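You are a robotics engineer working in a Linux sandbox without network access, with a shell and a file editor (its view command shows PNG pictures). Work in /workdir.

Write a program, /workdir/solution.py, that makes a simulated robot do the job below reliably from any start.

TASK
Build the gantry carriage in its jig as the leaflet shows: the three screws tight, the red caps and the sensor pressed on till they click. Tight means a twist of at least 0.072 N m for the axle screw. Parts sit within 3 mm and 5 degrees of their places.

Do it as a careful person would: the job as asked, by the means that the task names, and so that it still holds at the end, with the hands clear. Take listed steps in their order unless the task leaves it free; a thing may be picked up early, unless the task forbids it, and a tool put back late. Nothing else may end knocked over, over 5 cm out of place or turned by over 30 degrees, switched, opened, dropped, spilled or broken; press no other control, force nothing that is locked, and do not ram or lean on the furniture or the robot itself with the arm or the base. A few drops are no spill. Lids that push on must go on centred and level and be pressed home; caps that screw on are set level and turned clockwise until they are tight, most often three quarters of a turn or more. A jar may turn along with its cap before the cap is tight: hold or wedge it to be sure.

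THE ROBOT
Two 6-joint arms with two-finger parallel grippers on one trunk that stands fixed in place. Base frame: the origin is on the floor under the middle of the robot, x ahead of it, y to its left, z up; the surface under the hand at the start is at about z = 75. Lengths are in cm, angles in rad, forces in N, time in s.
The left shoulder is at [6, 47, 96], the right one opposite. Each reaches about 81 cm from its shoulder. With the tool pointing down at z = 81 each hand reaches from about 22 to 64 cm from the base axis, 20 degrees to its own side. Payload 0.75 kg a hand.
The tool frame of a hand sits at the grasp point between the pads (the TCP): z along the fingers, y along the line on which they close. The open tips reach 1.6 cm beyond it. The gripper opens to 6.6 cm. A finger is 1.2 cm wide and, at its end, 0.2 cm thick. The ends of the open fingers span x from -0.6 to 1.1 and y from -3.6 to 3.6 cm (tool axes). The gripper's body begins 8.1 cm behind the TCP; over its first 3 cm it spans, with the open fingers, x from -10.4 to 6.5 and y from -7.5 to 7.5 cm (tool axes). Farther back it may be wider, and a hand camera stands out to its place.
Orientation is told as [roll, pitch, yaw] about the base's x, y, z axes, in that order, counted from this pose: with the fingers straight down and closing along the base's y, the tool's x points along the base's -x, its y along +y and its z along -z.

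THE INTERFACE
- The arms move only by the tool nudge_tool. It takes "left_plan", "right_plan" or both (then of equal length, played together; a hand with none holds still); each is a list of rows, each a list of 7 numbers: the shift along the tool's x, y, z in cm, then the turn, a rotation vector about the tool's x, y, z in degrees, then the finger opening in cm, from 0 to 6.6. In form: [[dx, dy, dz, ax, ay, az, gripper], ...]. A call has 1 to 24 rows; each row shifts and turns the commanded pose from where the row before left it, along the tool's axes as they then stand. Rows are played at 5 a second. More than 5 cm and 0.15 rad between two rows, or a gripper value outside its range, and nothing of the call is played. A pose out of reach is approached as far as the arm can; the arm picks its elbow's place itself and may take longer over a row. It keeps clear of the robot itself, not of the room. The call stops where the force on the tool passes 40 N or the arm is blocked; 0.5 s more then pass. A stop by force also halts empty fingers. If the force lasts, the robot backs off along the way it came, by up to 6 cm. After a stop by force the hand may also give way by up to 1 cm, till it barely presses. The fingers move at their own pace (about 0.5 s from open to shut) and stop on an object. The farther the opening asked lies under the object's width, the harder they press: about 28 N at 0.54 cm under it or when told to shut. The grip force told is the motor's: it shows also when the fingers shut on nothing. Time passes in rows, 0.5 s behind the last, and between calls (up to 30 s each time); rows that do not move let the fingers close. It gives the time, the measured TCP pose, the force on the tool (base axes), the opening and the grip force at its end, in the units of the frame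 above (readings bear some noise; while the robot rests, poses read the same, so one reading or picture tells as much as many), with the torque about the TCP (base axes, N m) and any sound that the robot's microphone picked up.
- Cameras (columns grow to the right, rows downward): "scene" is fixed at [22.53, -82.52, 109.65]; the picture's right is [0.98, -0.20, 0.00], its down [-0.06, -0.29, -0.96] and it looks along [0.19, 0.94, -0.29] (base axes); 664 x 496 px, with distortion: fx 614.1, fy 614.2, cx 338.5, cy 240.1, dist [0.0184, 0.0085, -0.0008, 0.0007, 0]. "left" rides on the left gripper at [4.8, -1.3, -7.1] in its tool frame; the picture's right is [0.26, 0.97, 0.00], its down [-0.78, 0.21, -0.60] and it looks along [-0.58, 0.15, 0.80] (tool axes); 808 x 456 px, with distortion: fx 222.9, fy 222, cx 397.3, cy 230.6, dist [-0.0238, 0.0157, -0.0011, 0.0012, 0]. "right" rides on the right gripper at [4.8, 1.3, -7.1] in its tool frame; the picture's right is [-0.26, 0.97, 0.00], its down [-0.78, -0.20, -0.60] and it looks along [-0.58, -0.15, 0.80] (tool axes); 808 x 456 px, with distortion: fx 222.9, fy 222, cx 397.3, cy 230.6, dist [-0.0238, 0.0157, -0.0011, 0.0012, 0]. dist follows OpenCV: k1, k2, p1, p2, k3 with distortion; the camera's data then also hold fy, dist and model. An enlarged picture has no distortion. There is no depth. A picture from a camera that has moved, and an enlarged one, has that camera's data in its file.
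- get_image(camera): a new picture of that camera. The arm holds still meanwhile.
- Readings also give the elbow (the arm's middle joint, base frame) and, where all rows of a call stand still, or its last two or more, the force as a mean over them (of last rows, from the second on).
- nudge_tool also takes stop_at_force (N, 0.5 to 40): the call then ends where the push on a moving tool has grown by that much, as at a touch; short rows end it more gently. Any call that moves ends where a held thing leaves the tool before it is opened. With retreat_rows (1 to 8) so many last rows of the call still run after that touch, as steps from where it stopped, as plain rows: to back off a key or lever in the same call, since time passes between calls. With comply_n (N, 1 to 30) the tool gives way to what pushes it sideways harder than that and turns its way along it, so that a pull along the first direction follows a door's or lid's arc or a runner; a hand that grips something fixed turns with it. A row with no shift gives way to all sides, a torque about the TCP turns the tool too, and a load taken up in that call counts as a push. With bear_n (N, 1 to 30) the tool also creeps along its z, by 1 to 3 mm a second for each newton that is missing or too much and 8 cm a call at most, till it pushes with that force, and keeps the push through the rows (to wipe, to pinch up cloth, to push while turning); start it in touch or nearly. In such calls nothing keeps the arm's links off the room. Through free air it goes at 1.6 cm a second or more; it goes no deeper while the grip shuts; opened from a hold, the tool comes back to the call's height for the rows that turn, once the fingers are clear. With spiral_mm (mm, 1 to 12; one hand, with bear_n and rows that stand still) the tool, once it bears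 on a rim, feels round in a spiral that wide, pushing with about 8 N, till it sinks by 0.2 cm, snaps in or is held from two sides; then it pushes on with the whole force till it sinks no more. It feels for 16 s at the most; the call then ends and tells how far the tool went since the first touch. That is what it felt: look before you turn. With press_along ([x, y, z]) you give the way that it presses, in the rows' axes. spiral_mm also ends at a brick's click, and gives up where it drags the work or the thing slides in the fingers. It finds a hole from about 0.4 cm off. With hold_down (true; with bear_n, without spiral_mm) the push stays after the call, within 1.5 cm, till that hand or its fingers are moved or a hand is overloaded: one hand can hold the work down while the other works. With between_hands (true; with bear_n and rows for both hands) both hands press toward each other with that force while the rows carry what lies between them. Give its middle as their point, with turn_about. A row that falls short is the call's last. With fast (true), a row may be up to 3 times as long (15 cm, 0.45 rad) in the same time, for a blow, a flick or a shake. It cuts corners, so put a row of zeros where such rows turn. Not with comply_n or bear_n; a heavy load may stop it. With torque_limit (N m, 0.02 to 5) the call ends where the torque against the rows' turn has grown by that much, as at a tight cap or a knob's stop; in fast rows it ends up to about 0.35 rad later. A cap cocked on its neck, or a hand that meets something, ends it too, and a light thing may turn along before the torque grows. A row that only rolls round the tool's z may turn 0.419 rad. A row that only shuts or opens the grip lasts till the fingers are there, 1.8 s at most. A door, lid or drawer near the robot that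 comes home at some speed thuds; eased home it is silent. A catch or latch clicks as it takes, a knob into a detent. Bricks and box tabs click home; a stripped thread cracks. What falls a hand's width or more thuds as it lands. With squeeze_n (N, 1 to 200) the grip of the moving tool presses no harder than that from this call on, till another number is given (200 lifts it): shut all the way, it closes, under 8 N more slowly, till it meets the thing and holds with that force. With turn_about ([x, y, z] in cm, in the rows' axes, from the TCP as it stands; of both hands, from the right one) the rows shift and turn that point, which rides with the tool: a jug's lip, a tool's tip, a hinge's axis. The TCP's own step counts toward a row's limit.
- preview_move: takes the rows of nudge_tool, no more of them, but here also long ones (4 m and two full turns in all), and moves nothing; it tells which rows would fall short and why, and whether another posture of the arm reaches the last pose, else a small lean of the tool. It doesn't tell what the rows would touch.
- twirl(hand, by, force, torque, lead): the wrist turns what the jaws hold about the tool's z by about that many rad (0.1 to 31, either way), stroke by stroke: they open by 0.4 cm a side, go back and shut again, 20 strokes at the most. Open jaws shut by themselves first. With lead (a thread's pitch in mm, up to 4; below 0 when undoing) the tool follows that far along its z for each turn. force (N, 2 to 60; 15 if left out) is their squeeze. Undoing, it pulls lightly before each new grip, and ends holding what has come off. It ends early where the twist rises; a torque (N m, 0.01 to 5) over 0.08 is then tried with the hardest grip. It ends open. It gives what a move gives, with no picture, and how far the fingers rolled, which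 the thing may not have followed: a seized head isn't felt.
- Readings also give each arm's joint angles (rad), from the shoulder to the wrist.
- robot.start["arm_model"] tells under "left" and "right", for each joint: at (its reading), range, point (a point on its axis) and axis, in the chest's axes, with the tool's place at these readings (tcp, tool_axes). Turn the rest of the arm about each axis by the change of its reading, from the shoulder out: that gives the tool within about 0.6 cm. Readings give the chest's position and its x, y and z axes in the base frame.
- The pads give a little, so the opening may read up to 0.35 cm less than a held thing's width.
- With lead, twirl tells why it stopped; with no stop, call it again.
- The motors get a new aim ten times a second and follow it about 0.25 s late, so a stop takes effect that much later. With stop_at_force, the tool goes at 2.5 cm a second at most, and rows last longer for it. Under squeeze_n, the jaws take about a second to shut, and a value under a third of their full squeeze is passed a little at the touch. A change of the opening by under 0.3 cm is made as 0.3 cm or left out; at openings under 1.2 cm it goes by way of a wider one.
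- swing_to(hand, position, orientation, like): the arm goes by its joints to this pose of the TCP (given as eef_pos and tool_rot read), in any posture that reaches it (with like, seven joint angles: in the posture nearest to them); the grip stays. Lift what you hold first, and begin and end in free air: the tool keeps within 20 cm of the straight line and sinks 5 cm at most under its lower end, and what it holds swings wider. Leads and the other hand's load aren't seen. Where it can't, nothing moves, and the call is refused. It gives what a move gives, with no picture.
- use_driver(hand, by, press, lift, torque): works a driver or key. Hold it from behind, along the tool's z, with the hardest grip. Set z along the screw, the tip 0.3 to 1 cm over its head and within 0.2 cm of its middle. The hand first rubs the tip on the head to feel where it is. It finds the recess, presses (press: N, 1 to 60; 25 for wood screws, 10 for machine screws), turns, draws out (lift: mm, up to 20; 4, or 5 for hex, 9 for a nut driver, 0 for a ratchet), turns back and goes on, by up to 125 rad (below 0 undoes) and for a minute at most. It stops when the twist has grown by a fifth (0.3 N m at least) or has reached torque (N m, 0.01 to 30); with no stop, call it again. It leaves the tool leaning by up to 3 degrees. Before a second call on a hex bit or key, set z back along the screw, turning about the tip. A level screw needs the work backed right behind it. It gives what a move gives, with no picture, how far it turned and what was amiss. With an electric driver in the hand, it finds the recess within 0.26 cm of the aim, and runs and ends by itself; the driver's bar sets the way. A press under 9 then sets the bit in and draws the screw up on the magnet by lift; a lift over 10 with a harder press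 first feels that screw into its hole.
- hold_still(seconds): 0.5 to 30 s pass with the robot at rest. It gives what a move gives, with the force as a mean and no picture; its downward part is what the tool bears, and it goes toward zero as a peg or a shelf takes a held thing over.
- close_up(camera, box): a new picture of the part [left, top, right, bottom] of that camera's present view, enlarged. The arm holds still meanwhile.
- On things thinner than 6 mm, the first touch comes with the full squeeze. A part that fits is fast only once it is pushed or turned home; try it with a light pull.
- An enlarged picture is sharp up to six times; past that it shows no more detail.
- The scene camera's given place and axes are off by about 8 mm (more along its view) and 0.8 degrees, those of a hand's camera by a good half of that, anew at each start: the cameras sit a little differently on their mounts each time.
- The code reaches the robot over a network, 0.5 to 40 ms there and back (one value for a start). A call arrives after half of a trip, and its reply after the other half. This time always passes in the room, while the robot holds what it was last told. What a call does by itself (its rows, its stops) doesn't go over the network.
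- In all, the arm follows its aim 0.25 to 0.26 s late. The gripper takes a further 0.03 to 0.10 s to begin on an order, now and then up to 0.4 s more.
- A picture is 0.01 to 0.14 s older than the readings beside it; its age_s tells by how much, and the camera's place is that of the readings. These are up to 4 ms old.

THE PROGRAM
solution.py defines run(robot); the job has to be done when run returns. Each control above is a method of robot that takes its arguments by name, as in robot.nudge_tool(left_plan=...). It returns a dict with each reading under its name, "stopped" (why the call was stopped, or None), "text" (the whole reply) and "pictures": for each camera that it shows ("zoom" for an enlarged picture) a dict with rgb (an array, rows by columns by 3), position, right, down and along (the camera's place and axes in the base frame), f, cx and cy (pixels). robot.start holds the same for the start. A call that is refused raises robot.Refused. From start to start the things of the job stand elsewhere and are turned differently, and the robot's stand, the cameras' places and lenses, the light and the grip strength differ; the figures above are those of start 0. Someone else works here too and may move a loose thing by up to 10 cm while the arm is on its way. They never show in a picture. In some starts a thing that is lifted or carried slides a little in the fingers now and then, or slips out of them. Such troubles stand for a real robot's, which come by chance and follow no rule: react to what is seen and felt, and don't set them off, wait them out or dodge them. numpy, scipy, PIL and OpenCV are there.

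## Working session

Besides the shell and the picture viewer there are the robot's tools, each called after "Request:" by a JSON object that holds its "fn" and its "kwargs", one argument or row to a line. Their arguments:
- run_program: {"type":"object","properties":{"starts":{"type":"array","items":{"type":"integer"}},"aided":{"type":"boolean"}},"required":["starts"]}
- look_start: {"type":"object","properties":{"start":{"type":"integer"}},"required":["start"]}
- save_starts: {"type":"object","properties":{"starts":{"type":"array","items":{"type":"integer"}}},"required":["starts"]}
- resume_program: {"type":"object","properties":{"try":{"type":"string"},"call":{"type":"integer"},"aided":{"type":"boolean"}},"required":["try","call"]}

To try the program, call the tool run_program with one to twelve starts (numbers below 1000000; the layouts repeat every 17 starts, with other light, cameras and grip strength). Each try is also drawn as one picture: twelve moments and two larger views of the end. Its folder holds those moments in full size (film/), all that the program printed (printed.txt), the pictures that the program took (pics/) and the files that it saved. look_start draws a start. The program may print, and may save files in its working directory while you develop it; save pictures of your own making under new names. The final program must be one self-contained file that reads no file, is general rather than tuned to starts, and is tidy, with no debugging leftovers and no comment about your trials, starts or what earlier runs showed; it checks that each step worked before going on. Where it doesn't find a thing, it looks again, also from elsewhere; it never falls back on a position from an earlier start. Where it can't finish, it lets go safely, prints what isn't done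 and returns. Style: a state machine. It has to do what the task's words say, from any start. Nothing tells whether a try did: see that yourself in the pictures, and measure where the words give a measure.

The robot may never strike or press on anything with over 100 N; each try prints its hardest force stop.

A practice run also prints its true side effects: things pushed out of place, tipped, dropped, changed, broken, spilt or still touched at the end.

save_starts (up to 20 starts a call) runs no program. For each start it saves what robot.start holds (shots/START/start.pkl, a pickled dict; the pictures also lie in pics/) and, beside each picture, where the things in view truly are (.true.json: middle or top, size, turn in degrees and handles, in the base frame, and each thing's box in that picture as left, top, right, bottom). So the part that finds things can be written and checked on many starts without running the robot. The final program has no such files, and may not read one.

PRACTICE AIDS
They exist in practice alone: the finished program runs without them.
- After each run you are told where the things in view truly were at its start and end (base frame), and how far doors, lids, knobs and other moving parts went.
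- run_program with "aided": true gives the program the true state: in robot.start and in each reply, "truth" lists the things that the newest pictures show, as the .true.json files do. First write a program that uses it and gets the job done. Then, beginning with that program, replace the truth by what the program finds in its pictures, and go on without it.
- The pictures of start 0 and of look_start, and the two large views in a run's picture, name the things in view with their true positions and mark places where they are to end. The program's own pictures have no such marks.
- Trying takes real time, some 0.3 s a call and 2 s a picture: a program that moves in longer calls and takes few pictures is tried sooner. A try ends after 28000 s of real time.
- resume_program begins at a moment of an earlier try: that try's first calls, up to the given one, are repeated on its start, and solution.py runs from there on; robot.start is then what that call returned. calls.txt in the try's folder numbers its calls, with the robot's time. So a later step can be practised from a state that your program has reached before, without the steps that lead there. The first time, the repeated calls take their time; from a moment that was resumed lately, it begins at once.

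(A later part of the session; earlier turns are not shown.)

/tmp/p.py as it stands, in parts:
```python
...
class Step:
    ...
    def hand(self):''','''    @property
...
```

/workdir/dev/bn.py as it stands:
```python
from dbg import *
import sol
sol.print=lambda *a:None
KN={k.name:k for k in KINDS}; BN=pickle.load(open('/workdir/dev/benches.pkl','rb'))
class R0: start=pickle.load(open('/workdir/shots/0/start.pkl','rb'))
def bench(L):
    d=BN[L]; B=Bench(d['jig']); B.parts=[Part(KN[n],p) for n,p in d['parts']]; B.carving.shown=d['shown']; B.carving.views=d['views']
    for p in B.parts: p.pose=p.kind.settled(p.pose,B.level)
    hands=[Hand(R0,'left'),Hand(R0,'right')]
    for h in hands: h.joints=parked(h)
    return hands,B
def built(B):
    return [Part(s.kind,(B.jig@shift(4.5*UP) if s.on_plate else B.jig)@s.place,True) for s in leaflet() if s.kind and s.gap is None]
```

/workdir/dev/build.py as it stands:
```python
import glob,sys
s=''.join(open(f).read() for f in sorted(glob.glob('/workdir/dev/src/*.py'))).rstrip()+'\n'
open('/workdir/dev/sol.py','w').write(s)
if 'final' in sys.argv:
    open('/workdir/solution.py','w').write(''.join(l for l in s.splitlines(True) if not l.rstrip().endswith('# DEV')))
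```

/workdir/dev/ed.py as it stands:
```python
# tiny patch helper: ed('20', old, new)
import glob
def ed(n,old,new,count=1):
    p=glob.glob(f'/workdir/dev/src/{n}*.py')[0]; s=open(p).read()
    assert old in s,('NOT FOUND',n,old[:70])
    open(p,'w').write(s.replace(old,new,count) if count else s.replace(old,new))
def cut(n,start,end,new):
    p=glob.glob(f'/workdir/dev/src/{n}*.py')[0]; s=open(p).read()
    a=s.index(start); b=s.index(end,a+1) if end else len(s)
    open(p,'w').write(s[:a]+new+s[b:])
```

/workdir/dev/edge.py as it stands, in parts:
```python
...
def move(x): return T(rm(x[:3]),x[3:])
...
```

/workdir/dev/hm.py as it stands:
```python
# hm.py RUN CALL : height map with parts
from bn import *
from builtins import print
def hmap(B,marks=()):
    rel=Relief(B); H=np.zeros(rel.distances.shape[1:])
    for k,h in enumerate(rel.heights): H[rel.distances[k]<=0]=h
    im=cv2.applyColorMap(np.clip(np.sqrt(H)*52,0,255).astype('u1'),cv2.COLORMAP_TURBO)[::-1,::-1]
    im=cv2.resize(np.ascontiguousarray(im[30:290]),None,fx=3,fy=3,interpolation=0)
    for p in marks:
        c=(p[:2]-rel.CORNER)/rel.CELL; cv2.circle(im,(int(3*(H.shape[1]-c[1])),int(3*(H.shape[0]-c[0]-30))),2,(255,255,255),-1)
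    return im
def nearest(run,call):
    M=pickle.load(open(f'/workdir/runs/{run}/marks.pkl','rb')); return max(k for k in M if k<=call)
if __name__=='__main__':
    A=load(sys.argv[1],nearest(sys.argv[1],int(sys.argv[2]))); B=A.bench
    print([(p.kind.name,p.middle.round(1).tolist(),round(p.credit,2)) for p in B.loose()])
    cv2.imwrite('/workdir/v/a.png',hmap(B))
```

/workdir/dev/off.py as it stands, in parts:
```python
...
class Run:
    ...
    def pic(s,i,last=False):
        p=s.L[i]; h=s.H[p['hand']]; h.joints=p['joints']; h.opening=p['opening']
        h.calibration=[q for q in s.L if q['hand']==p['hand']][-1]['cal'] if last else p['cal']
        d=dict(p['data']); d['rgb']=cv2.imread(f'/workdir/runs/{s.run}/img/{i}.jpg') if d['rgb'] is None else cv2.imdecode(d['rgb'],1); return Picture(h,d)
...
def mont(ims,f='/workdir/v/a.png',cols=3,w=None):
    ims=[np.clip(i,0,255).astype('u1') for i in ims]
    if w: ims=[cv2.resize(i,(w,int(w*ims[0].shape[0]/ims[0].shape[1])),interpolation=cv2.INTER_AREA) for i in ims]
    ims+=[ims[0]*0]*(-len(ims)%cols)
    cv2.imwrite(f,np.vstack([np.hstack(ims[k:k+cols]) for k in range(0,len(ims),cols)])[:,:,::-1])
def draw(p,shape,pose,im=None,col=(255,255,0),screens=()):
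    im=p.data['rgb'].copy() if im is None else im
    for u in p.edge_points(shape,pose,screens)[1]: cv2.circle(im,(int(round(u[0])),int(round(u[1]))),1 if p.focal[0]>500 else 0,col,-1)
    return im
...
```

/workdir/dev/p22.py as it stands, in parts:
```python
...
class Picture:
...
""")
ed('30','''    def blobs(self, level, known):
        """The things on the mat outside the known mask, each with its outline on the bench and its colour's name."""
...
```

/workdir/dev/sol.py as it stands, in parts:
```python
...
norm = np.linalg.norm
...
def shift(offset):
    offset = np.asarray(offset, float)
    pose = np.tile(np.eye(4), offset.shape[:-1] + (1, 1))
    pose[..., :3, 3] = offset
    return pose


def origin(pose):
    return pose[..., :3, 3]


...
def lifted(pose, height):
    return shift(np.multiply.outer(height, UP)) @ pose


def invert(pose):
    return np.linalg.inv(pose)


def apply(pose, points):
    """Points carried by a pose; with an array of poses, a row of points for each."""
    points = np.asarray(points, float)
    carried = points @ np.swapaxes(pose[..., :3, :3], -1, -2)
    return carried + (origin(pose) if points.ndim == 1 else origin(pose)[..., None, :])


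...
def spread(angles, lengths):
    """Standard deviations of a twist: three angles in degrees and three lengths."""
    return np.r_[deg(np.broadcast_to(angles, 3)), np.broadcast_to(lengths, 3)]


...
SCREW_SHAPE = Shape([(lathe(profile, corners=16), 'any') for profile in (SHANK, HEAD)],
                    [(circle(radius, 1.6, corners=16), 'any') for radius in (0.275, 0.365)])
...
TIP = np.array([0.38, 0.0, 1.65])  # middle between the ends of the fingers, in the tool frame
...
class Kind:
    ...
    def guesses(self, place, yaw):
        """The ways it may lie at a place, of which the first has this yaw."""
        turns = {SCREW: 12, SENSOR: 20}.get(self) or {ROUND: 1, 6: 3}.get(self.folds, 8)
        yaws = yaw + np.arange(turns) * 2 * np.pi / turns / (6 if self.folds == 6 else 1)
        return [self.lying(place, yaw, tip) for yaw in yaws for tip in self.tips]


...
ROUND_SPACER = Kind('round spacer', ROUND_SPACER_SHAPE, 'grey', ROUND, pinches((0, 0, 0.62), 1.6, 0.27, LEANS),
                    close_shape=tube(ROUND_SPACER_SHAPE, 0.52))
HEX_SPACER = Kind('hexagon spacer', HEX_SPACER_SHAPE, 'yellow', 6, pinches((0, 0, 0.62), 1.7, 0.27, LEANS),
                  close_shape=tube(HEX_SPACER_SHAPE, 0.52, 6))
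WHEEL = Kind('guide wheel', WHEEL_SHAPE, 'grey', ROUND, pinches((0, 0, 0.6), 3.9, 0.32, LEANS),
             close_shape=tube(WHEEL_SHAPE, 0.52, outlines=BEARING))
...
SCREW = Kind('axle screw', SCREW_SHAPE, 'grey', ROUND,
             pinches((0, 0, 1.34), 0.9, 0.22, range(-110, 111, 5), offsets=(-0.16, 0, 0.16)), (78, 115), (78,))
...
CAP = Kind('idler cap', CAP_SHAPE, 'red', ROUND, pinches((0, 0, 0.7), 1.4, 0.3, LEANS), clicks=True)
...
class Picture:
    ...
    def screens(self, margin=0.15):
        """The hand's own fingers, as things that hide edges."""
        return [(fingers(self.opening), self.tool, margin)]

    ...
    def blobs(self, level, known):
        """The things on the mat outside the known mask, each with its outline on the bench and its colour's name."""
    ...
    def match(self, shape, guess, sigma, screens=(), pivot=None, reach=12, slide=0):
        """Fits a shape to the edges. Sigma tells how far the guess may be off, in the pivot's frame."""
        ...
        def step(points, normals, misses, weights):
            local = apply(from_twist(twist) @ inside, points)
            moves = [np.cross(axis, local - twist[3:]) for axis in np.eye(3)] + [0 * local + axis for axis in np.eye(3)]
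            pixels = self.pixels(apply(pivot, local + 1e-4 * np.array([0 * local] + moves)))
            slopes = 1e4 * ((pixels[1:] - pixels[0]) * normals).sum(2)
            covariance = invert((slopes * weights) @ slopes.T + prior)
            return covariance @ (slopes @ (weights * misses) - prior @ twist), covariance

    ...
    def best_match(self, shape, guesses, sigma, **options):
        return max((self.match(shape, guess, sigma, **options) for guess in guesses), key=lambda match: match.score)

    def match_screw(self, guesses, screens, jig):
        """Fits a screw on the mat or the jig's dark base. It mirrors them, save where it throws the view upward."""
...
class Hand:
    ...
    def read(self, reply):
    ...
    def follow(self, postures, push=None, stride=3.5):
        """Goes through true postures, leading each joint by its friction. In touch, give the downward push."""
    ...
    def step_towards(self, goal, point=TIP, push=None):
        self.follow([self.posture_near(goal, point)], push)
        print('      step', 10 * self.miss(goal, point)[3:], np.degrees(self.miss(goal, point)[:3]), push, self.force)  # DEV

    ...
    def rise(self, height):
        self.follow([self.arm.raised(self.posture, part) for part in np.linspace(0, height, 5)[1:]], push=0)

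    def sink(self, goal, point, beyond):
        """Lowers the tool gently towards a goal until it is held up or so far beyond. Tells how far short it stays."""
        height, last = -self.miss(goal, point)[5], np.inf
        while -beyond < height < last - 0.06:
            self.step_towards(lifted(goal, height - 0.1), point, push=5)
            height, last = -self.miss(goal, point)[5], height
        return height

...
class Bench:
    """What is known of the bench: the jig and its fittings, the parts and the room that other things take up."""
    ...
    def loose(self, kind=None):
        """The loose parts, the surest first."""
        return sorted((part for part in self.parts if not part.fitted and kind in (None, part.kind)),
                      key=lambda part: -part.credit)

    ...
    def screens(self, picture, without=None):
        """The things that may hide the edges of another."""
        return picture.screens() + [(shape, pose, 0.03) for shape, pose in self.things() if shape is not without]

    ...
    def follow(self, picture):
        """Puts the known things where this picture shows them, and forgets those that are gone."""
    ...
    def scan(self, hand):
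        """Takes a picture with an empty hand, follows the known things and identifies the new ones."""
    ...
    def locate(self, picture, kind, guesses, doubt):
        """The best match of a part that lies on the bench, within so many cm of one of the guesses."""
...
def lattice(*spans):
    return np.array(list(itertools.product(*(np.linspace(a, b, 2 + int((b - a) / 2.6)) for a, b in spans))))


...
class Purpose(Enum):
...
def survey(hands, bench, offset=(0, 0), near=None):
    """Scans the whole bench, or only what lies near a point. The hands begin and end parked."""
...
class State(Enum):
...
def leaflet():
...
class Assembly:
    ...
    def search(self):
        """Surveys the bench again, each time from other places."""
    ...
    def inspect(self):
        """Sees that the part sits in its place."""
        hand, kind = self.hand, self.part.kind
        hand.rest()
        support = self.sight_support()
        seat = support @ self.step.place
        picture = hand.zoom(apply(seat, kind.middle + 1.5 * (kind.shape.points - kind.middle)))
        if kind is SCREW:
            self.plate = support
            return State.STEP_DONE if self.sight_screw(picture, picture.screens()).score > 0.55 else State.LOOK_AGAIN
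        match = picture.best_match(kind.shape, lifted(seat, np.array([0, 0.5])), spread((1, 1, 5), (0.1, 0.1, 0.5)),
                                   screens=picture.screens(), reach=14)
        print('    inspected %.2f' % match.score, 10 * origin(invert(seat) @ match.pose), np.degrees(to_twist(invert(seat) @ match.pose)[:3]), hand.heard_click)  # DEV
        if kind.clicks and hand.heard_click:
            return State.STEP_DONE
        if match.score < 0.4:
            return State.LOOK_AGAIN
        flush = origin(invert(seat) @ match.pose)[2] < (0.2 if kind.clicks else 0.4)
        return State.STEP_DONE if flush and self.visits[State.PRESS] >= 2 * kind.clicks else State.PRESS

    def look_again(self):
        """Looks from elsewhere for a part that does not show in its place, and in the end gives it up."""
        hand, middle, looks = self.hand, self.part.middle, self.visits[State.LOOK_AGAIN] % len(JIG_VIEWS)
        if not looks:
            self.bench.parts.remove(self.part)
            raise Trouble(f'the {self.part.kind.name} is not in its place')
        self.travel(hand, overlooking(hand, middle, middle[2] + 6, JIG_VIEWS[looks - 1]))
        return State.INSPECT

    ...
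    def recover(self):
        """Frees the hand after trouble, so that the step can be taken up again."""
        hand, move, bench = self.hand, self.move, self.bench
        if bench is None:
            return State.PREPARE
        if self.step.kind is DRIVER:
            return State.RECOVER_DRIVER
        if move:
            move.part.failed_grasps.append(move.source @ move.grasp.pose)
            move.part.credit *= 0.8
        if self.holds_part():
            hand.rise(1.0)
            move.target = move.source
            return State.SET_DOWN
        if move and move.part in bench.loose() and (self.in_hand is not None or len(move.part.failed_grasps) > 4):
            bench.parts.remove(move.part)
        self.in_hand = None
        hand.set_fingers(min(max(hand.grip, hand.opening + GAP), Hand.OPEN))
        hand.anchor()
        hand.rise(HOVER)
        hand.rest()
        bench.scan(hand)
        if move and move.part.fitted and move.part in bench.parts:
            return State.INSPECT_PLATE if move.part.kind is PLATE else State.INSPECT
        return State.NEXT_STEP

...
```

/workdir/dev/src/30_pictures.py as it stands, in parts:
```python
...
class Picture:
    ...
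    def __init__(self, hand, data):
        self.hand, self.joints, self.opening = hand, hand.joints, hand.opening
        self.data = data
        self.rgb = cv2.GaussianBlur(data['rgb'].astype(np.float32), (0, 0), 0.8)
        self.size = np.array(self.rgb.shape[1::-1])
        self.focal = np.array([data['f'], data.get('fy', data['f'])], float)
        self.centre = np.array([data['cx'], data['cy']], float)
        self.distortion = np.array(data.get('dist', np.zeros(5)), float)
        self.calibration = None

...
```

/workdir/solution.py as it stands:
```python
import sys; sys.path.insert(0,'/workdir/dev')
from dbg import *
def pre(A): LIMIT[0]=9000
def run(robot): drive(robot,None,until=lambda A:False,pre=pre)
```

```bash
cd /workdir/dev; python3 - <<'EOF'
s=open('p22.py').read()
i=s.index("ed('30','''    def blobs(")
s=s[:i]+r'''ed('30',"""    def blobs(self, level, known):
        \"\"\"The things on the mat outside the known mask, each with its outline on the bench and its colour's name.\"\"\"
        mask = cv2.morphologyEx((self.strangeness > 1).astype(np.uint8), cv2.MORPH_CLOSE, np.ones((3, 3))) & ~known
""","""    def blobs(self, level, known, by_borders):
        \"\"\"The things on the mat outside the known mask, each with its outline on the bench and its colour's name.

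        By borders, large regions are left out, so that small things which touch them show by themselves.
        \"\"\"
        mask = cv2.morphologyEx((self.strangeness > 1).astype(np.uint8), cv2.MORPH_CLOSE, np.ones((3, 3))) & ~known
        if by_borders:
            mask &= ~(self.own_fingers | bulk(mask, 2.4 * self.focal[0] / (origin(self.camera)[2] - level)))
""")
ed('60',"def scan(self, hand):","def scan(self, hand, by_borders=False):")
ed('60',"picture.blobs(self.level + 0.5, known):","picture.blobs(self.level + 0.5, known, by_borders):")
ed('80',"def survey(hands, bench, offset=(0, 0), near=None):","def survey(hands, bench, offset=(0, 0), near=None, by_borders=False):")
ed('80',"bench.scan(hand)","bench.scan(hand, by_borders)")
ed('90',"""        survey(self.hands, self.bench, 4 * np.array([np.cos(2.4 * self.searches), np.sin(2.4 * self.searches)]))
""","""        offset = 4 * np.array([np.cos(2.4 * self.searches), np.sin(2.4 * self.searches)])
        survey(self.hands, self.bench, offset, by_borders=self.visits[State.SEARCH] % 2 == 0)
""")
# D
cut('40',"        for _ in range(tries):","    def rise(","""        beyond = np.zeros(3)
        for _ in range(tries):
            miss = self.miss(goal, point)
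            astray = abs(miss) >= spread(1.2, (across, across, height))
            if not astray.any():
                return
            self.step_towards(shift(beyond) @ goal, point, push)
            if push is not None:  # friction is not learnt in touch, so aim further while the tool keeps falling short
                left = self.miss(goal, point)[3:]
                beyond = np.clip(beyond + 0.7 * left, -0.3, 0.3) * (astray[3:] & (left * miss[3:] > 0))

""")
ed('40',"lifted(goal, height - 0.1), point, push=5)","lifted(goal, height - 0.25), point, push=5)")
ed('90',"""        tool = move.source @ move.grasp.pose
        tool = lifted(tool, apply(""","""        tool = move.source @ move.grasp.pose
        lean = tool[:3, 2] * (1, 1, 0)
        tool = shift(lean * max(norm(lean) - 0.3, 0)) @ tool  # leaning fingers have to reach further round the part
        tool = lifted(tool, apply(""")
ed('90',"""        hand.step_towards(lifted(tool, -0.05), push=1)
""","""        hand.step_towards(lifted(tool, -0.05), push=1 + 8 * abs(tool[2, 1]))
        if hand.miss(tool, TIP)[5] < -0.15:
            hand.sink(tool, TIP, 0)
""")
# G
ed('70',"lattice((26, 50), (-36, 36)","lattice((28.5, 50), (-36, 36)")
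'''
open('p22.py','w').write(s)
EOF
python3 p22.py && python3 build.py && cat t59.py | head -30; cat t62.py | head -40; cat t68.py
```

```text
from off import *
import sol
R=Run('053_start146'); B=Bench(R.D['jig']); ims=[]
sol.print=lambda *a:print('      ',*a)
I=[i for i,p in enumerate(R.L) if any(f[0]=='axle screw' and norm(apply(f[1],SCREW.middle)[:2]-[31.7,-9.6])<2.2 and origin(f[1])[2]<77.5 for f in p['fits'])]
print(I)
for i in I[:40]:
    p=R.pic(i); w=R.pic(max(k for k in range(i) if R.L[k]['data']['f']<300))
    B.jig_slide=shift(w.slide_onto(JIG,B.jig,1.0)[0])
    f=[f for f in R.L[i]['fits'] if f[0]=='axle screw'][0]; place=np.r_[apply(f[1],SCREW.middle)[:2],B.level]
    m=B.locate(p,SCREW,SCREW.guesses(place,0),1.0)
    print(i,'%.2f'%m.score,apply(m.pose,SCREW.middle),m.pose[:3,2],'%.0f'%norm(place-origin(p.camera)),origin(B.jig_slide))
    im=draw(p,SCREW_SHAPE,m.pose); draw(p,JIG,B.jig_slide@B.jig,im,(255,0,0)); cv2.putText(im,'%d %.2f'%(i,m.score),(5,30),0,1,(255,255,0),2); ims.append(im)
mont(ims,cols=6,w=330)
# regression: re-identify every screw picture of the recent batches
from off import *
import re,os,sol
sol.print=lambda *a:None
for d in sorted(glob.glob('/workdir/runs/053_*')+glob.glob('/workdir/runs/060_*')):
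    run=os.path.basename(d); R=Run(run); B=Bench(R.D['jig']); no=int(run.split('start')[1])
    T=np.array([t['centre'] for t in truth(no) if 'screw' in t['name']]).reshape(-1,3); out=[]
    for l in open(d+'/log.txt'):
        if m:=re.match(r'\s+pic #(\d+)',l): pic=int(m[1])
        if l.startswith('parts'): break
        if m:=re.match(r'\s+identify axle screw (\S+) (\S+) \[(.*)\] (\w+)',l):
            s,a,p=float(m[1]),float(m[2]),np.array(m[3].split(),float)
            ok=norm((T-p)[:,:2],axis=1).min()<1.2
            z=R.pic(pic); w=R.pic(max(k for k in range(pic) if R.L[k]['data']['f']<300)); B.parts=[]; B.follow(w)
            f=[f for f in R.L[pic]['fits'] if f[0]=='round spacer']
            x=B.locate(z,SCREW,SCREW.guesses(np.r_[p[:2]+[.2,-.2],B.level],.2),1.)
            ar=z.slide_onto(SCREW_SHAPE,x.pose,0,ground=z.silhouette([(JIG_BASE,B.jig_slide@B.jig)]))[2]
            if ok or x.score>.62 and ar>.6: out.append('%s%.2f>%.2f/%.2f%s'%('' if ok else '?',s,x.score,ar,'^'*int(x.pose[2,2]<0)))
    print(run,*out)
from hm import *
import glob
ims=[]
for d in sorted(glob.glob('/workdir/runs/061_*')):
    run=d.split('/')[-1]; A=load(run,nearest(run,9999)); B=A.bench; c=B.carving
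    bare=c.shown[:,:,0]&1>0; H=c.heights(B.things())
    im=cv2.applyColorMap(np.clip(np.sqrt(H)*52,0,255).astype('u1'),cv2.COLORMAP_TURBO); im[bare]=(60,120,60)
    im=cv2.resize(np.ascontiguousarray(im[::-1,::-1]),None,fx=4,fy=4,interpolation=0); cv2.putText(im,run[-3:],(5,20),0,.6,(255,255,255)); ims.append(im)
cv2.imwrite('/workdir/v/a.png',np.vstack([np.hstack(ims[k:k+3]) for k in range(0,12,3)]))
```

```bash
cd /workdir/dev; time python3 t62.py; python3 t59.py | grep -v edges | cut -c1-120 | head -30; python3 t68.py
```

```text
053_start137 0.97>0.97/0.98 0.96>0.96/0.99 0.94>0.94/1.00
053_start138 0.90>0.90/1.00 0.93>0.93/0.99 0.94>0.94/0.99
053_start139 0.90>0.90/0.98 0.78>0.97/0.99 0.89>0.89/0.95
053_start140 0.88>0.88/0.99 0.87>0.54/0.60 0.85>0.95/1.00
053_start142 0.96>0.96/0.99 0.96>0.95/0.99 0.78>0.97/0.85
053_start143 0.93>0.93/0.98 0.77>0.96/0.98 0.85>0.97/0.99
053_start144 0.91>0.91/1.00 0.92>0.92/0.99 0.89>0.89/1.00 ?0.64>0.63/0.63
053_start145 0.67>0.85/0.98 0.91>0.91/1.00 0.95>0.96/0.99
053_start146 0.71>0.69/0.97^ 0.95>0.95/1.00 0.97>0.97/1.00
053_start149 0.85>0.85/0.97 0.92>0.92/0.99 0.79>0.91/0.99
053_start150 0.80>0.96/1.00 0.97>0.97/0.99 0.97>0.97/1.00
053_start152 0.76>0.96/0.99 0.95>0.94/0.99 0.91>0.91/0.96
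060_start154 0.77>0.97/0.99 0.97>0.97/1.00 0.95>0.95/1.00
060_start156 0.90>0.90/0.99 0.96>0.96/0.98 0.75>0.91/0.96
060_start158 0.94>0.95/0.98 0.92>0.92/0.99 0.95>0.95/1.00
060_start160 0.97>0.97/0.98 0.92>0.92/1.00 0.98>0.98/1.00
060_start162 0.96>0.96/0.99 0.90>0.90/0.99 0.63>0.96/0.98
060_start167 0.95>0.95/0.99 0.97>0.97/0.76 0.97>0.97/1.00
[24, 60, 62, 64, 66, 73, 102, 104, 106, 108, 113, 139, 141, 195, 253, 255, 257, 260, 262, 264, 266, 271, 276, 280, 283, 
24 0.70 [ 32.   -10.26  75.52] [-0.93  0.29  0.21] 41 [ 0.  -0.4  0. ]
60 0.99 [31.96 -9.96 75.83] [-0.87 -0.26 -0.42] 12 [0. 0. 0.]
62 0.99 [31.97 -9.94 75.83] [-0.87 -0.27 -0.42] 12 [0. 0. 0.]
64 0.99 [ 32.03 -10.01  75.83] [-0.86 -0.28 -0.42] 12 [0.2 0.  0. ]
66 0.99 [ 32.02 -10.03  75.83] [-0.87 -0.27 -0.42] 12 [ 0.2 -0.2  0. ]
73 0.76 [ 31.99 -10.03  75.83] [-0.88 -0.21 -0.42] 43 [ 0.  -0.4  0. ]
102 0.96 [31.98 -9.95 75.83] [-0.86 -0.28 -0.42] 12 [0. 0. 0.]
104 0.96 [31.99 -9.96 75.83] [-0.86 -0.28 -0.42] 12 [0. 0. 0.]
106 0.98 [32.02 -9.98 75.83] [-0.86 -0.28 -0.42] 12 [0.2 0.  0. ]
108 0.98 [32.02 -9.99 75.83] [-0.87 -0.27 -0.42] 12 [0.2 0.  0. ]
113 0.98 [31.99 -9.86 75.83] [-0.87 -0.26 -0.42] 42 [0. 0. 0.]
139 0.98 [32.   -9.98 75.83] [-0.86 -0.28 -0.42] 12 [0.2 0.  0. ]
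141 0.98 [32.   -9.99 75.83] [-0.86 -0.27 -0.42] 12 [0.2 0.  0. ]
195 0.70 [ 31.9  -10.    75.96] [-0.87 -0.25 -0.42] 16 [0.2 0.  0. ]
253 0.87 [31.97 -9.96 75.83] [-0.87 -0.26 -0.42] 12 [0. 0. 0.]
255 0.80 [ 31.79 -10.03  75.98] [-0.87 -0.26 -0.42] 11 [0. 0. 0.]
257 0.78 [ 31.81 -10.03  75.96] [-0.87 -0.26 -0.42] 11 [0. 0. 0.]
260 0.79 [31.97 -9.94 75.83] [-0.87 -0.26 -0.42] 12 [0.2 0.  0. ]
262 0.84 [31.91 -9.99 75.55] [-0.87 -0.24 -0.42] 12 [0. 0. 0.]
264 0.98 [32.01 -9.99 75.83] [-0.86 -0.28 -0.42] 12 [ 0.2 -0.2  0. ]
266 0.98 [32.   -9.99 75.83] [-0.86 -0.28 -0.42] 12 [ 0.2 -0.2  0. ]
271 0.91 [31.88 -9.85 75.83] [-0.85 -0.31 -0.42] 16 [0. 0. 0.]
276 0.92 [32.   -9.96 75.83] [-0.86 -0.28 -0.42] 12 [0. 0. 0.]
280 0.99 [ 31.98 -10.    75.83] [-0.86 -0.29 -0.42] 13 [0.2 0.  0. ]
283 0.99 [ 31.98 -10.01  75.83] [-0.86 -0.28 -0.42] 13 [0.2 0.  0. ]
288 0.96 [31.99 -9.89 75.83] [-0.87 -0.26 -0.42] 46 [0. 0. 0.]
311 0.98 [32.03 -9.97 75.83] [-0.87 -0.27 -0.42] 12 [0.2 0.  0. ]
318 0.76 [ 31.99 -10.    75.83] [-0.88 -0.23 -0.42] 41 [ 0.  -0.2  0. ]
343 0.98 [32.02 -9.99 75.83] [-0.86 -0.28 -0.42] 12 [0. 0. 0.]
real	0m24.091s
user	0m23.763s
sys	0m0.370s
```

View /workdir/v/a.png

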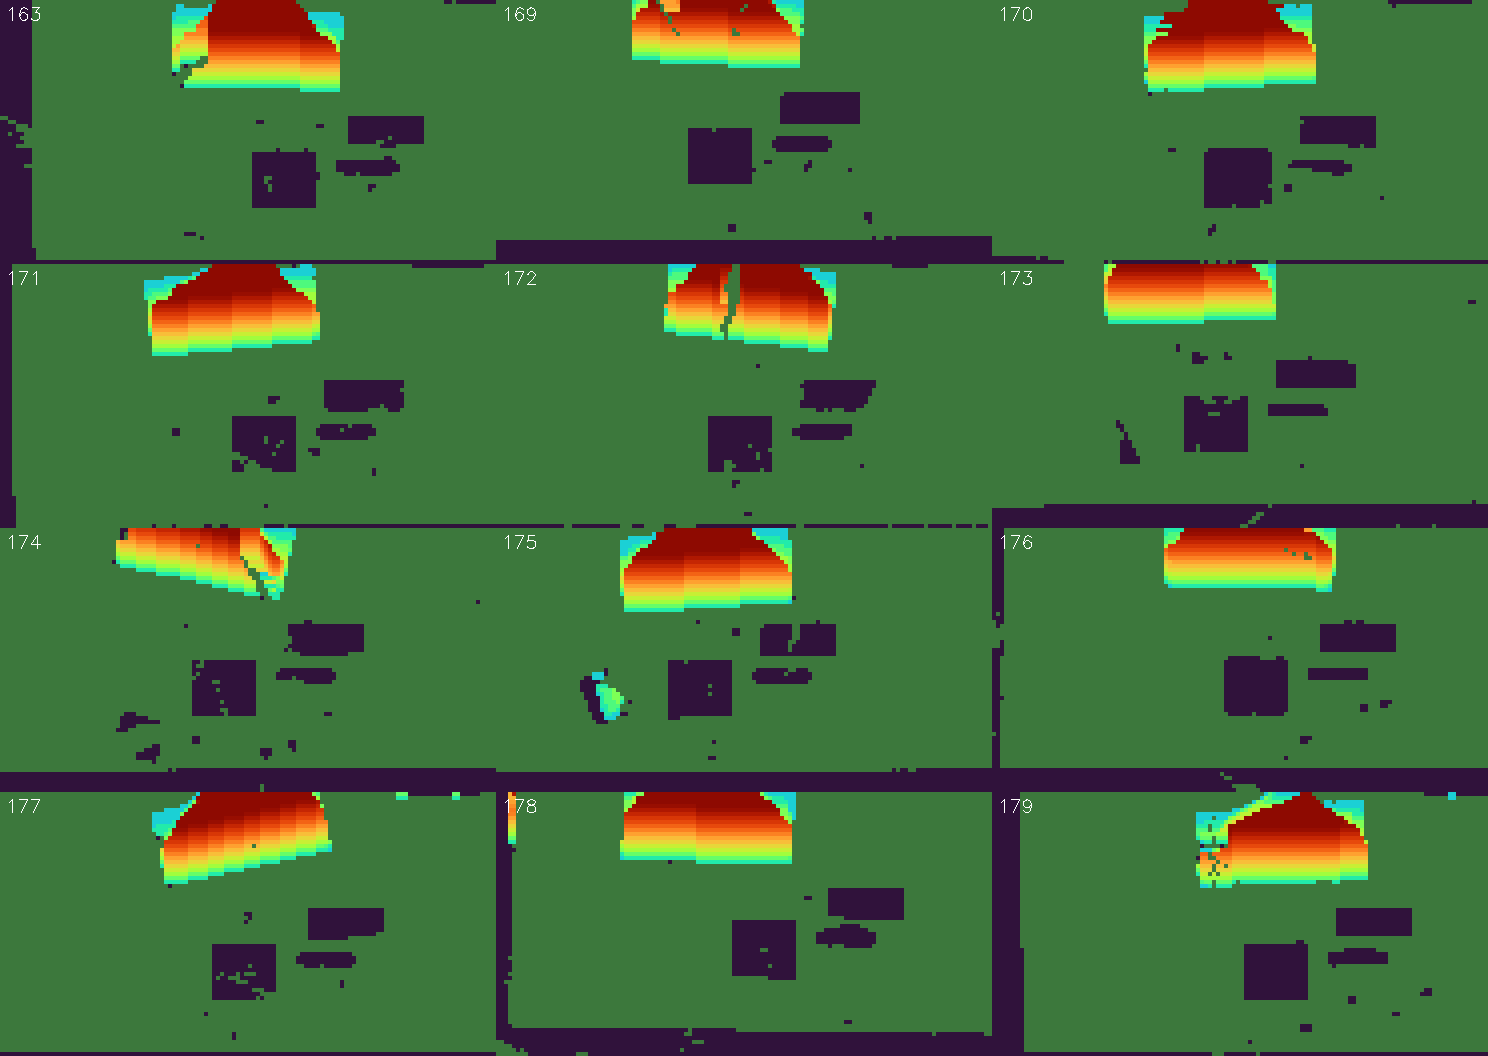

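```bash
cd /workdir/dev; cat > t70.py <<'EOF'
from off import *
import re,os,sol,importlib.util
sol.print=lambda *a:None
src=''.join(open(f).read() for f in sorted(glob.glob('/workdir/dev/src_bak_061/*.py')))
old={'__name__':'old'}; import types; M=types.ModuleType('old'); sys.modules['old']=M; exec(src,M.__dict__); M.print=lambda *a:None
ims=[]
for run,pics in (('053_start140',None),('061_start176',[74,75])):
    R=Run(run); B=Bench(R.D['jig']); no=int(run.split('start')[1])
    for l in open('/workdir/runs/'+run+'/log.txt'):
        if m:=re.match(r'\s+pic #(\d+)',l): pic=int(m[1])
        if pics is None and l.startswith('parts'): break
        if (m:=re.match(r'\s+identify axle screw (\S+) (\S+) \[(.*)\] (\w+)',l)):
            s,a,p=float(m[1]),float(m[2]),np.array(m[3].split(),float)
            if pics is None and abs(s-.87)>.005 or pics and norm(p[:2]-[25.4,-33.5])>2: continue
            z=R.pic(pic); w=R.pic(max(k for k in range(pic) if R.L[k]['data']['f']<300)); B.parts=[]; B.follow(w)
            G=SCREW.guesses(np.r_[p[:2]+[.2,-.2],B.level],.2)
            x=B.locate(z,SCREW,G,1.)
            new=Picture.match_screw; M.Picture.match_screw.__globals__['JIG_TOP']; Picture.match_screw=M.Picture.match_screw; y=B.locate(z,SCREW,G,1.); Picture.match_screw=new
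            print(run,pic,s,'new %.2f old %.2f'%(x.score,y.score),origin(x.pose))
            im=draw(z,SCREW_SHAPE,x.pose); ims.append(im)
mont(ims,cols=3,w=500)
EOF
python3 t70.py
```

```text
053_start140 33 0.87 new 0.54 old 0.41 [43.96 -5.71 75.3 ]
061_start176 75 0.44 new 0.96 old 0.53 [ 24.72 -33.05  75.18]
061_start176 94 0.94 new 0.94 old 0.94 [ 24.78 -32.99  75.18]
061_start176 265 0.81 new 0.98 old 0.81 [ 24.65 -33.06  75.18]
061_start176 303 0.56 new 0.97 old 0.53 [ 24.64 -33.07  75.18]
061_start176 320 0.96 new 0.96 old 0.96 [ 24.73 -32.97  75.18]
061_start176 379 0.54 new 0.98 old 0.67 [ 24.69 -33.03  75.18]
```

View /workdir/v/a.png

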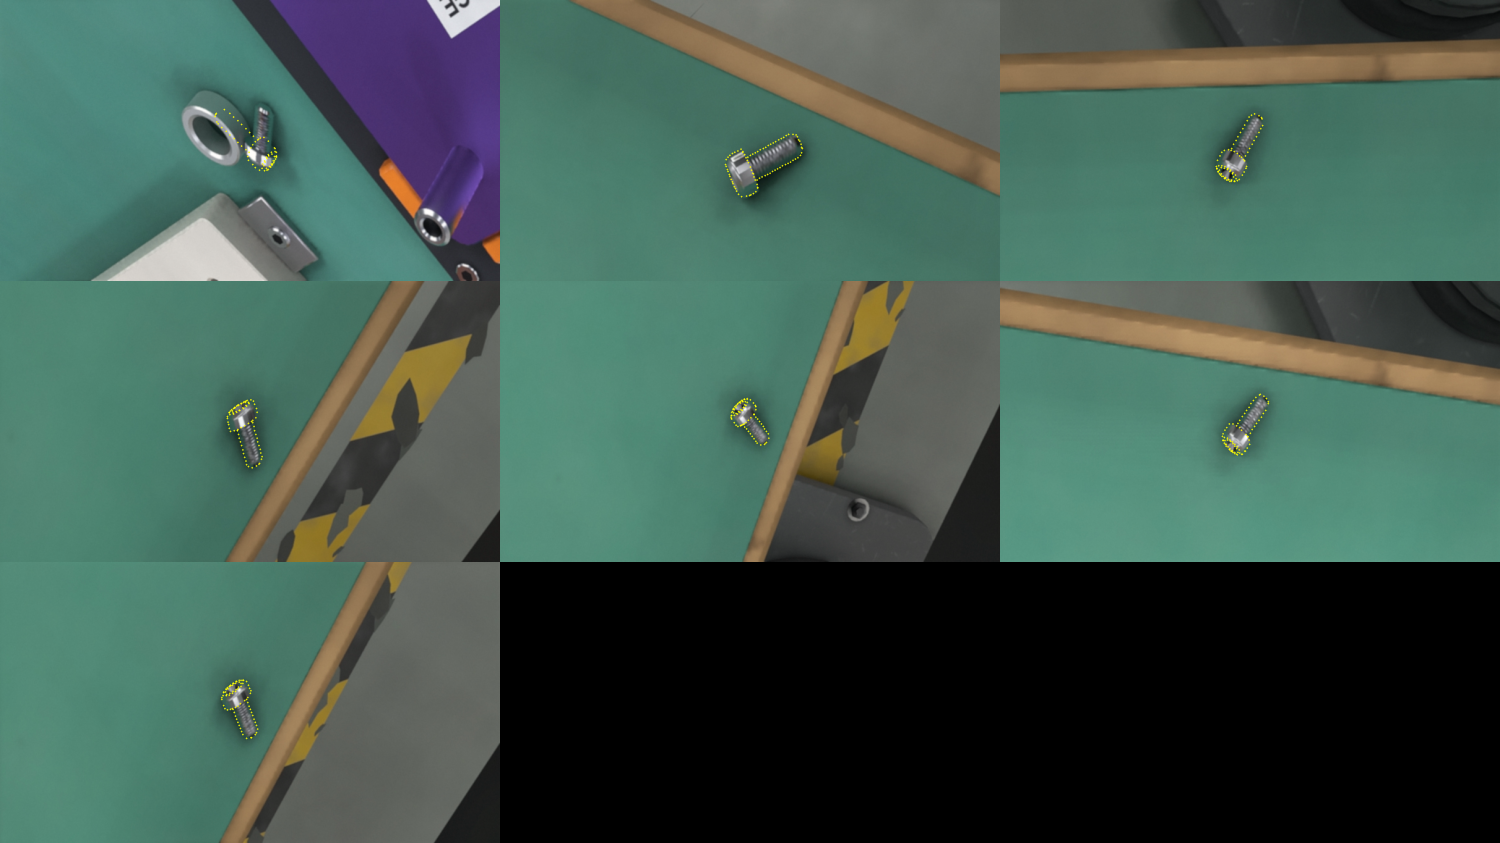

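```bash
cd /workdir/dev; cat > t71.py <<'EOF'
from off import *
import re,os,sol,collections
sol.print=lambda *a:None
S={s.name:s for s in leaflet()}; true=collections.defaultdict(list); false=collections.defaultdict(list)
for d in sorted(glob.glob('/workdir/runs/061_*')):
    run=os.path.basename(d); R=Run(run); state=None
    for l in open(d+'/log.txt'):
        if m:=re.match(r'PLAN call \d+ t \S+ w \d+ (.*)',l): step=S[m[1].strip()]
        if m:=re.match(r'([A-Z_]+) call',l): state=m[1]
        if m:=re.match(r'\s+pic #(\d+)',l): pic=int(m[1])
        if state=='INSPECT' and (m:=re.match(r'\s+(inspected|head) (\S+)',l)):
            true[step.name.split(' on ')[0].split(' in ')[0]].append(float(m[2]))
            z=R.pic(pic); pose=max(R.L[pic]['fits'],key=lambda f:f[2])[1]
            nxt={'lower':(WHEEL,1.0),'guide':(HEX_SPACER if 'front' in step.name else ROUND_SPACER,1.1),'belt':(CAP,1.5)}.get(step.name.split()[0])
            if nxt:
                k,h=nxt; seat=lifted(pose,h)
                x=z.best_match(k.shape, lifted(seat, np.array([0, 0.5])), spread((1, 1, 5), (0.1, 0.1, 0.5)),screens=z.screens(), reach=14)
                false[k.name].append((round(x.score,2),round(origin(invert(seat)@x.pose)[2],1)))
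for k,v in true.items(): print('true',k,np.percentile(v,[0,5,25,50]))
for k,v in false.items(): print('false',k,sorted(v)[::-1][:12])
EOF
python3 t71.py
```

```text
true lower round spacer [0.27 0.48 0.6  0.64]
true lower hexagon spacer [0.51 0.53 0.56 0.57]
true guide wheel [0.72 0.74 0.81 0.88]
true upper round spacer [0.47 0.7  0.75 0.8 ]
true upper hexagon spacer [0.51 0.53 0.63 0.68]
true axle screw [0.82 0.85 0.91 0.94]
true belt idler [0.73 0.75 0.77 0.78]
true home sensor [0.79 0.79 0.83 0.85]
true idler cap [1. 1. 1. 1.]
false guide wheel [(0.25, np.float64(0.6)), (0.24, np.float64(0.1)), (0.23, np.float64(0.0)), (0.21, np.float64(0.1)), (0.2, np.float64(0.2)), (0.2, np.float64(0.1)), (0.2, np.float64(0.0)), (0.19, np.float64(0.0)), (0.18, np.float64(0.3)), (0.18, np.float64(0.0)), (0.18, np.float64(0.0)), (0.15, np.float64(0.4))]
false round spacer [(0.74, np.float64(-1.8)), (0.72, np.float64(-1.8)), (0.66, np.float64(-1.7)), (0.58, np.float64(-1.7)), (0.57, np.float64(-1.8)), (0.52, np.float64(-1.5)), (0.44, np.float64(-0.8)), (0.42, np.float64(-0.1)), (0.38, np.float64(0.0)), (0.36, np.float64(0.2)), (0.35, np.float64(1.1)), (0.35, np.float64(1.0))]
false hexagon spacer [(0.24, np.float64(-0.7)), (0.24, np.float64(-1.0)), (0.22, np.float64(1.9)), (0.21, np.float64(-1.0)), (0.2, np.float64(1.9)), (0.2, np.float64(1.4)), (0.2, np.float64(1.1)), (0.19, np.float64(0.8)), (0.18, np.float64(-0.9)), (0.16, np.float64(-0.4)), (0.15, np.float64(0.4)), (0.13, np.float64(-0.3))]
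false idler cap [(0.12, np.float64(0.7)), (0.12, np.float64(0.7)), (0.12, np.float64(0.6)), (0.12, np.float64(0.6)), (0.11, np.float64(0.7)), (0.11, np.float64(0.7)), (0.11, np.float64(0.6)), (0.1, np.float64(0.7)), (0.1, np.float64(0.7)), (0.1, np.float64(0.7)), (0.09, np.float64(0.4)), (0.0, np.float64(0.0))]
```

```bash
cd /workdir/dev; grep -h "inspected" ../runs/06[01]*/log.txt | python3 -c "
import sys,re,numpy as np
z=[(float(re.search(r'\[(.*?)\]',l)[1].split()[2]),l.split()[1]) for l in sys.stdin]; z.sort(); print(z[:8],z[-8:],len(z))"
cat > p23.py <<'EOF'
from ed import *
cut('90',"        if match.score < 0.4:\n            return State.LOOK_AGAIN","    def look_again","""        height = origin(invert(seat) @ match.pose)[2]
        if match.score < 0.4 or height < -0.7:
            return State.LOOK_AGAIN
        flush = height < (0.2 if kind.clicks else 0.4)
        return State.STEP_DONE if flush and self.visits[State.PRESS] >= 2 * kind.clicks else State.PRESS

""")
ed('90',"""        if move and move.part in bench.loose() and (self.in_hand is not None or len(move.part.failed_grasps) > 4):
            bench.parts.remove(move.part)
""","""        lost = self.in_hand is not None
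        if lost and move.purpose is Purpose.FIT and norm(origin(hand.pose @ self.in_hand - move.target)[:2]) < 1.5:
            move.part.pose, move.part.fitted = move.target, True  # it may have dropped into its place
        if move and move.part in bench.loose() and (lost or len(move.part.failed_grasps) > 4):
            bench.parts.remove(move.part)
""")
EOF
python3 p23.py; python3 build.py; cat mock.py | head -70
```

```text
[(-3.9, '0.59'), (-3.69, '0.61'), (-3.47, '0.63'), (-2.98, '0.63'), (-2.95, '0.60'), (-2.55, '0.65'), (-2.38, '0.55'), (-2.08, '0.77')] [(1.35, '0.70'), (1.45, '0.68'), (1.47, '0.67'), (1.59, '0.73'), (1.66, '0.92'), (5.16, '0.47'), (9.02, '0.48'), (11.27, '0.27')] 151
# dry run of the state machine on a kinematic stand-in: catches plain programming errors
import sys,traceback
from bn import *
import builtins
class Mock:
    class Refused(Exception): pass
    def __init__(s,start):
        s.start=start; s.pose={}; s.w={}; s.calls=0
        for n,side in(('left',1),('right',-1)):
            s.pose[n]=shift([29,45*side,103])@pointing(0); s.w[n]=0.
    def reply(s,stopped=None,text=''):
        s.calls+=1; r=dict(text=text,stopped=stopped,time_s=0,pictures={k:s.start['pictures']['left'] for k in('left','right','zoom')})
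        for n in s.pose:
            r[n+'_eef_pos']=origin(s.pose[n]); r[n+'_tool_rot']=Rotation.from_matrix((s.pose[n]@pointing(0))[:3,:3]).as_euler('xyz')
            r[n+'_width']=s.w[n]; r[n+'_contact_force']=np.zeros(3); r[n+'_ft_torque']=np.zeros(3)
        return r
    def swing_to(s,hand,position,orientation,like):
        assert np.isfinite(position).all()
        p=shift(position); p[:3,:3]=Rotation.from_euler('xyz',orientation).as_matrix(); s.pose[hand]=p@pointing(0); return s.reply()
    def nudge_tool(s,left_plan=None,right_plan=None,**k):
        n='left' if left_plan else 'right'; rows=left_plan or right_plan; assert len(rows)<=24 and np.isfinite(rows).all()
        for r in rows: s.pose[n]=s.pose[n]@from_twist(np.r_[deg(r[3:6]),r[:3]]); assert 0<=r[6]<=6.6
        g=rows[-1][6]; st=A.state.name
        if g==0 and A.move and st not in('PRESS','INSPECT','DRAG'): g=A.move.grasp.width-0.12
        s.w[n]=g
        return s.reply('torque' if 'torque_limit' in k else None,'click' if st in('PRESS','DRIVE') else '')
    def get_image(s,**k): return s.reply()
    close_up=get_image
for run in sys.argv[1:]:
    hands,B=bench(int(run)); R=Mock(pickle.load(open(f'/workdir/shots/0/start.pkl','rb'))); A=Assembly(R); A.bench=B; A.state=State.NEXT_STEP
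    Picture.__init__=dbg_init=__import__('dbg')._init
    Picture.match=lambda self,shape,guess,*a,**k: Match(guess,0.9)
    Picture.match_screw=lambda self,guesses,*a,**k: Match(guesses[0],0.9)
    Picture.slide_onto=lambda *a,**k:(np.zeros(3),0,1)
    Bench.scan=lambda *a:None; Friction.offset=lambda *a:np.zeros(6); Hand.COMPLIANCE=Hand.COMPLIANCE*0.01
    GAPS={}
    sol.survey=lambda hands,bench,offset=0,near=None: near is not None and bench.parts.append(Part(A.part.kind,A.part.pose))
    from off import truth
    T=np.array([t['centre'] for t in truth(int(run)) if 'screw' in t['name']]).reshape(-1,3)
    for p in B.loose(SCREW): p.credit=0.9 if len(T) and norm(T-p.middle,axis=1).min()<1.2 else 0.5 if norm((p.middle-origin(B.fittings[BAR_SHAPE]))[:2])>9 else 0.3
    sol.print=lambda *a: builtins.print(*a) if a[0][0]!=' ' or a[0]=='    move' and (a[4] or float(a[5])>14) or 'no move' in a[0] else None
    for h in A.hands: h.read(R.reply()); h.anchor()
    t0=time.time(); seq=[]
    while A.state is not State.DONE: seq.append(A.state.name); A.advance()
    print(run,'left',len(A.steps),'calls',R.calls,'%.0fs'%(time.time()-t0),{k:v for k,v in Counter(seq).items() if k in('RECOVER','SEARCH','SET_DOWN','DRAG')},flush=True)
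```

```bash
cd /workdir/dev; sed -i 's/        self.data = data$/        self.data = data  # DEV/' src/30_pictures.py; sed -i 's/Bench.scan=lambda \*a:None/Bench.scan=lambda *a,**k:None/; s/offset=0,near=None:/offset=0,near=None,**k:/' mock.py; python3 build.py final; timeout 300 python3 mock.py 0 16; grep -n "SCENE\|DEV" ../solution.py
```

```text
    move left home sensor RELAY  16.4 [27.49  7.79 75.86] [48.55 26.25 75.86] tilts [10, 10]
0 left 0 calls 748 36s {'SET_DOWN': 5}
    move right axle screw RELAY rough 32.2 [62.42 -3.54 75.22] [ 35.65 -24.93  75.22] tilts [52, 52]
    move right home sensor RELAY  16.6 [ 41.32 -16.14  75.78] [ 35.13 -17.06  75.78] tilts [10, 10]
16 left 0 calls 761 39s {'SET_DOWN': 5}
/workdir/dev/sol.py:837: UserWarning: Gimbal lock detected. Setting third angle to zero since it is not possible to uniquely determine all angles.
  self.read(self.robot.nudge_tool(**{self.name + '_plan': rows[first:first + 24]}))
/workdir/dev/sol.py:951: UserWarning: Gimbal lock detected. Setting third angle to zero since it is not possible to uniquely determine all angles.
  return Picture(self, self.robot.get_image(camera=self.name)['pictures'][self.name])
```

Request:
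{"fn": "run_program", "kwargs": {
  "starts": [181,182]
}}

```text
start 181: the program ran to its end; ended at 944 s after 816 calls; force stops 0; side effects: none; picture: runs/062_start181/film.png
truly, at the start (base frame, cm): round spacer middle [48.5, 20.6, 75.5], turned -98.0 degrees; round spacer middle [31.5, 11.1, 75.5], turned 97.0 degrees; hexagon spacer middle [55.9, 14.4, 75.5], turned -160.0 degrees; round spacer middle [41.9, 21.1, 75.5], turned 133.0 degrees; round spacer middle [31.0, 26.3, 75.5], turned -126.0 degrees; hexagon spacer middle [60.4, 2.0, 75.5], turned -87.0 degrees; guide wheel middle [33.1, 3.8, 75.5], turned -153.0 degrees; guide wheel middle [55.8, 25.6, 75.5], turned -108.0 degrees; guide wheel middle [51.6, 32.8, 75.5], turned 112.0 degrees; tool plate middle [36.8, 39.7, 76.6], turned -137.0 degrees; belt idler middle [42.0, 27.4, 75.7], turned 82.0 degrees; belt idler middle [56.1, -0.7, 75.7], turned 68.0 degrees; axle screw middle [32.3, -1.8, 75.3], turned 171.0 degrees; axle screw middle [37.9, -18.9, 75.3], turned -163.0 degrees; axle screw middle [29.7, -9.2, 75.3], turned 130.0 degrees; idler cap middle [54.5, 20.8, 75.5], turned -17.0 degrees
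truly, at the end (base frame, cm): round spacer middle [48.1, 9.9, 79.0], turned -21.0 degrees; hexagon spacer middle [40.9, 5.8, 76.9], turned 89.0 degrees; round spacer middle [48.1, 9.9, 76.9], turned -6.0 degrees; round spacer middle [48.1, 1.5, 76.9], turned 11.0 degrees; guide wheel middle [48.1, 1.5, 77.9], turned -64.0 degrees; guide wheel middle [40.9, 5.8, 77.9], turned -128.0 degrees; guide wheel middle [48.1, 9.9, 77.9], turned -15.0 degrees; tool plate middle [44.5, 5.8, 81.0], turned -90.0 degrees; belt idler middle [42.5, 9.6, 81.1], turned -155.0 degrees; belt idler middle [42.5, 2.0, 81.1], turned 100.0 degrees; axle screw middle [48.1, 1.6, 79.8], turned 137.0 degrees; axle screw middle [40.9, 5.8, 79.8], turned 111.0 degrees; axle screw middle [48.1, 10.0, 79.8], turned -79.0 degrees; idler cap middle [42.5, 9.6, 82.4], turned -52.0 degrees; idler cap middle [42.5, 2.0, 82.4], turned -80.0 degrees; home sensor middle [48.3, 5.8, 81.3], turned 91.0 degrees
The carriage is built.

start 182: the program ran to its end; ended at 1076 s after 942 calls; force stops 0; side effects: none; picture: runs/062_start182/film.png
truly, at the start (base frame, cm): round spacer middle [45.6, 31.6, 75.5], turned -162.0 degrees; round spacer middle [25.9, 2.5, 75.5], turned -40.0 degrees; hexagon spacer middle [52.6, 16.5, 75.5], turned -66.0 degrees; round spacer middle [39.1, 28.6, 75.5], turned -146.0 degrees; round spacer middle [47.9, -16.2, 75.5], turned 180.0 degrees; hexagon spacer middle [43.1, 25.1, 75.5], turned 66.0 degrees; guide wheel middle [52.5, -3.1, 75.5], turned -168.0 degrees; guide wheel middle [56.2, 3.1, 75.5], turned 18.0 degrees; guide wheel middle [39.3, 10.0, 75.5], turned -24.0 degrees; tool plate middle [27.5, 14.7, 76.6], turned -89.0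 degrees; belt idler middle [33.4, -32.2, 75.7], turned 136.0 degrees; belt idler middle [27.5, -18.3, 75.7], turned -113.0 degrees; axle screw middle [35.0, -19.4, 75.3], turned -147.0 degrees; axle screw middle [52.5, -8.3, 75.3], turned 90.0 degrees; axle screw middle [48.5, -11.7, 75.3], turned 88.0 degrees; idler cap middle [56.7, -13.8, 75.5], turned -101.0 degrees
truly, at the end (base frame, cm): round spacer middle [43.1, 0.0, 79.0], turned 21.0 degrees; round spacer middle [43.1, 0.0, 76.9], turned -26.0 degrees; hexagon spacer middle [35.9, -4.2, 76.9], turned -150.0 degrees; guide wheel middle [43.1, -8.4, 77.9], turned -95.0 degrees; guide wheel middle [35.9, -4.2, 77.9], turned -66.0 degrees; guide wheel middle [43.1, 0.0, 77.9], turned 61.0 degrees; tool plate middle [39.5, -4.3, 81.0], turned -90.0 degrees; belt idler middle [37.5, -0.5, 81.1], turned 51.0 degrees; belt idler middle [37.5, -8.1, 81.1], turned -114.0 degrees; axle screw middle [43.1, 0.0, 79.8], turned -103.0 degrees; axle screw middle [35.9, -4.2, 79.8], turned -173.0 degrees; axle screw middle [43.1, -8.4, 79.8], turned 129.0 degrees; idler cap middle [37.5, -8.1, 82.4], turned -97.0 degrees; idler cap middle [37.5, -0.5, 82.4], turned 24.0 degrees; home sensor middle [43.3, -4.3, 81.3], turned 89.0 degrees; cross screwdriver middle [51.5, -33.3, 85.1], turned -90.0 degrees
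The carriage is built.
```

```bash
cd /workdir; cp solution.py dev/final_062.py; cp -r dev/src dev/src_bak_062; dev/rs 0 0 False "LIMIT[0]=9000"; cat solution.py
```

```text
import sys; sys.path.insert(0,'/workdir/dev')
from dbg import *
def pre(A): LIMIT[0]=9000
def run(robot): drive(robot,None,until=lambda A:False,pre=pre)
```

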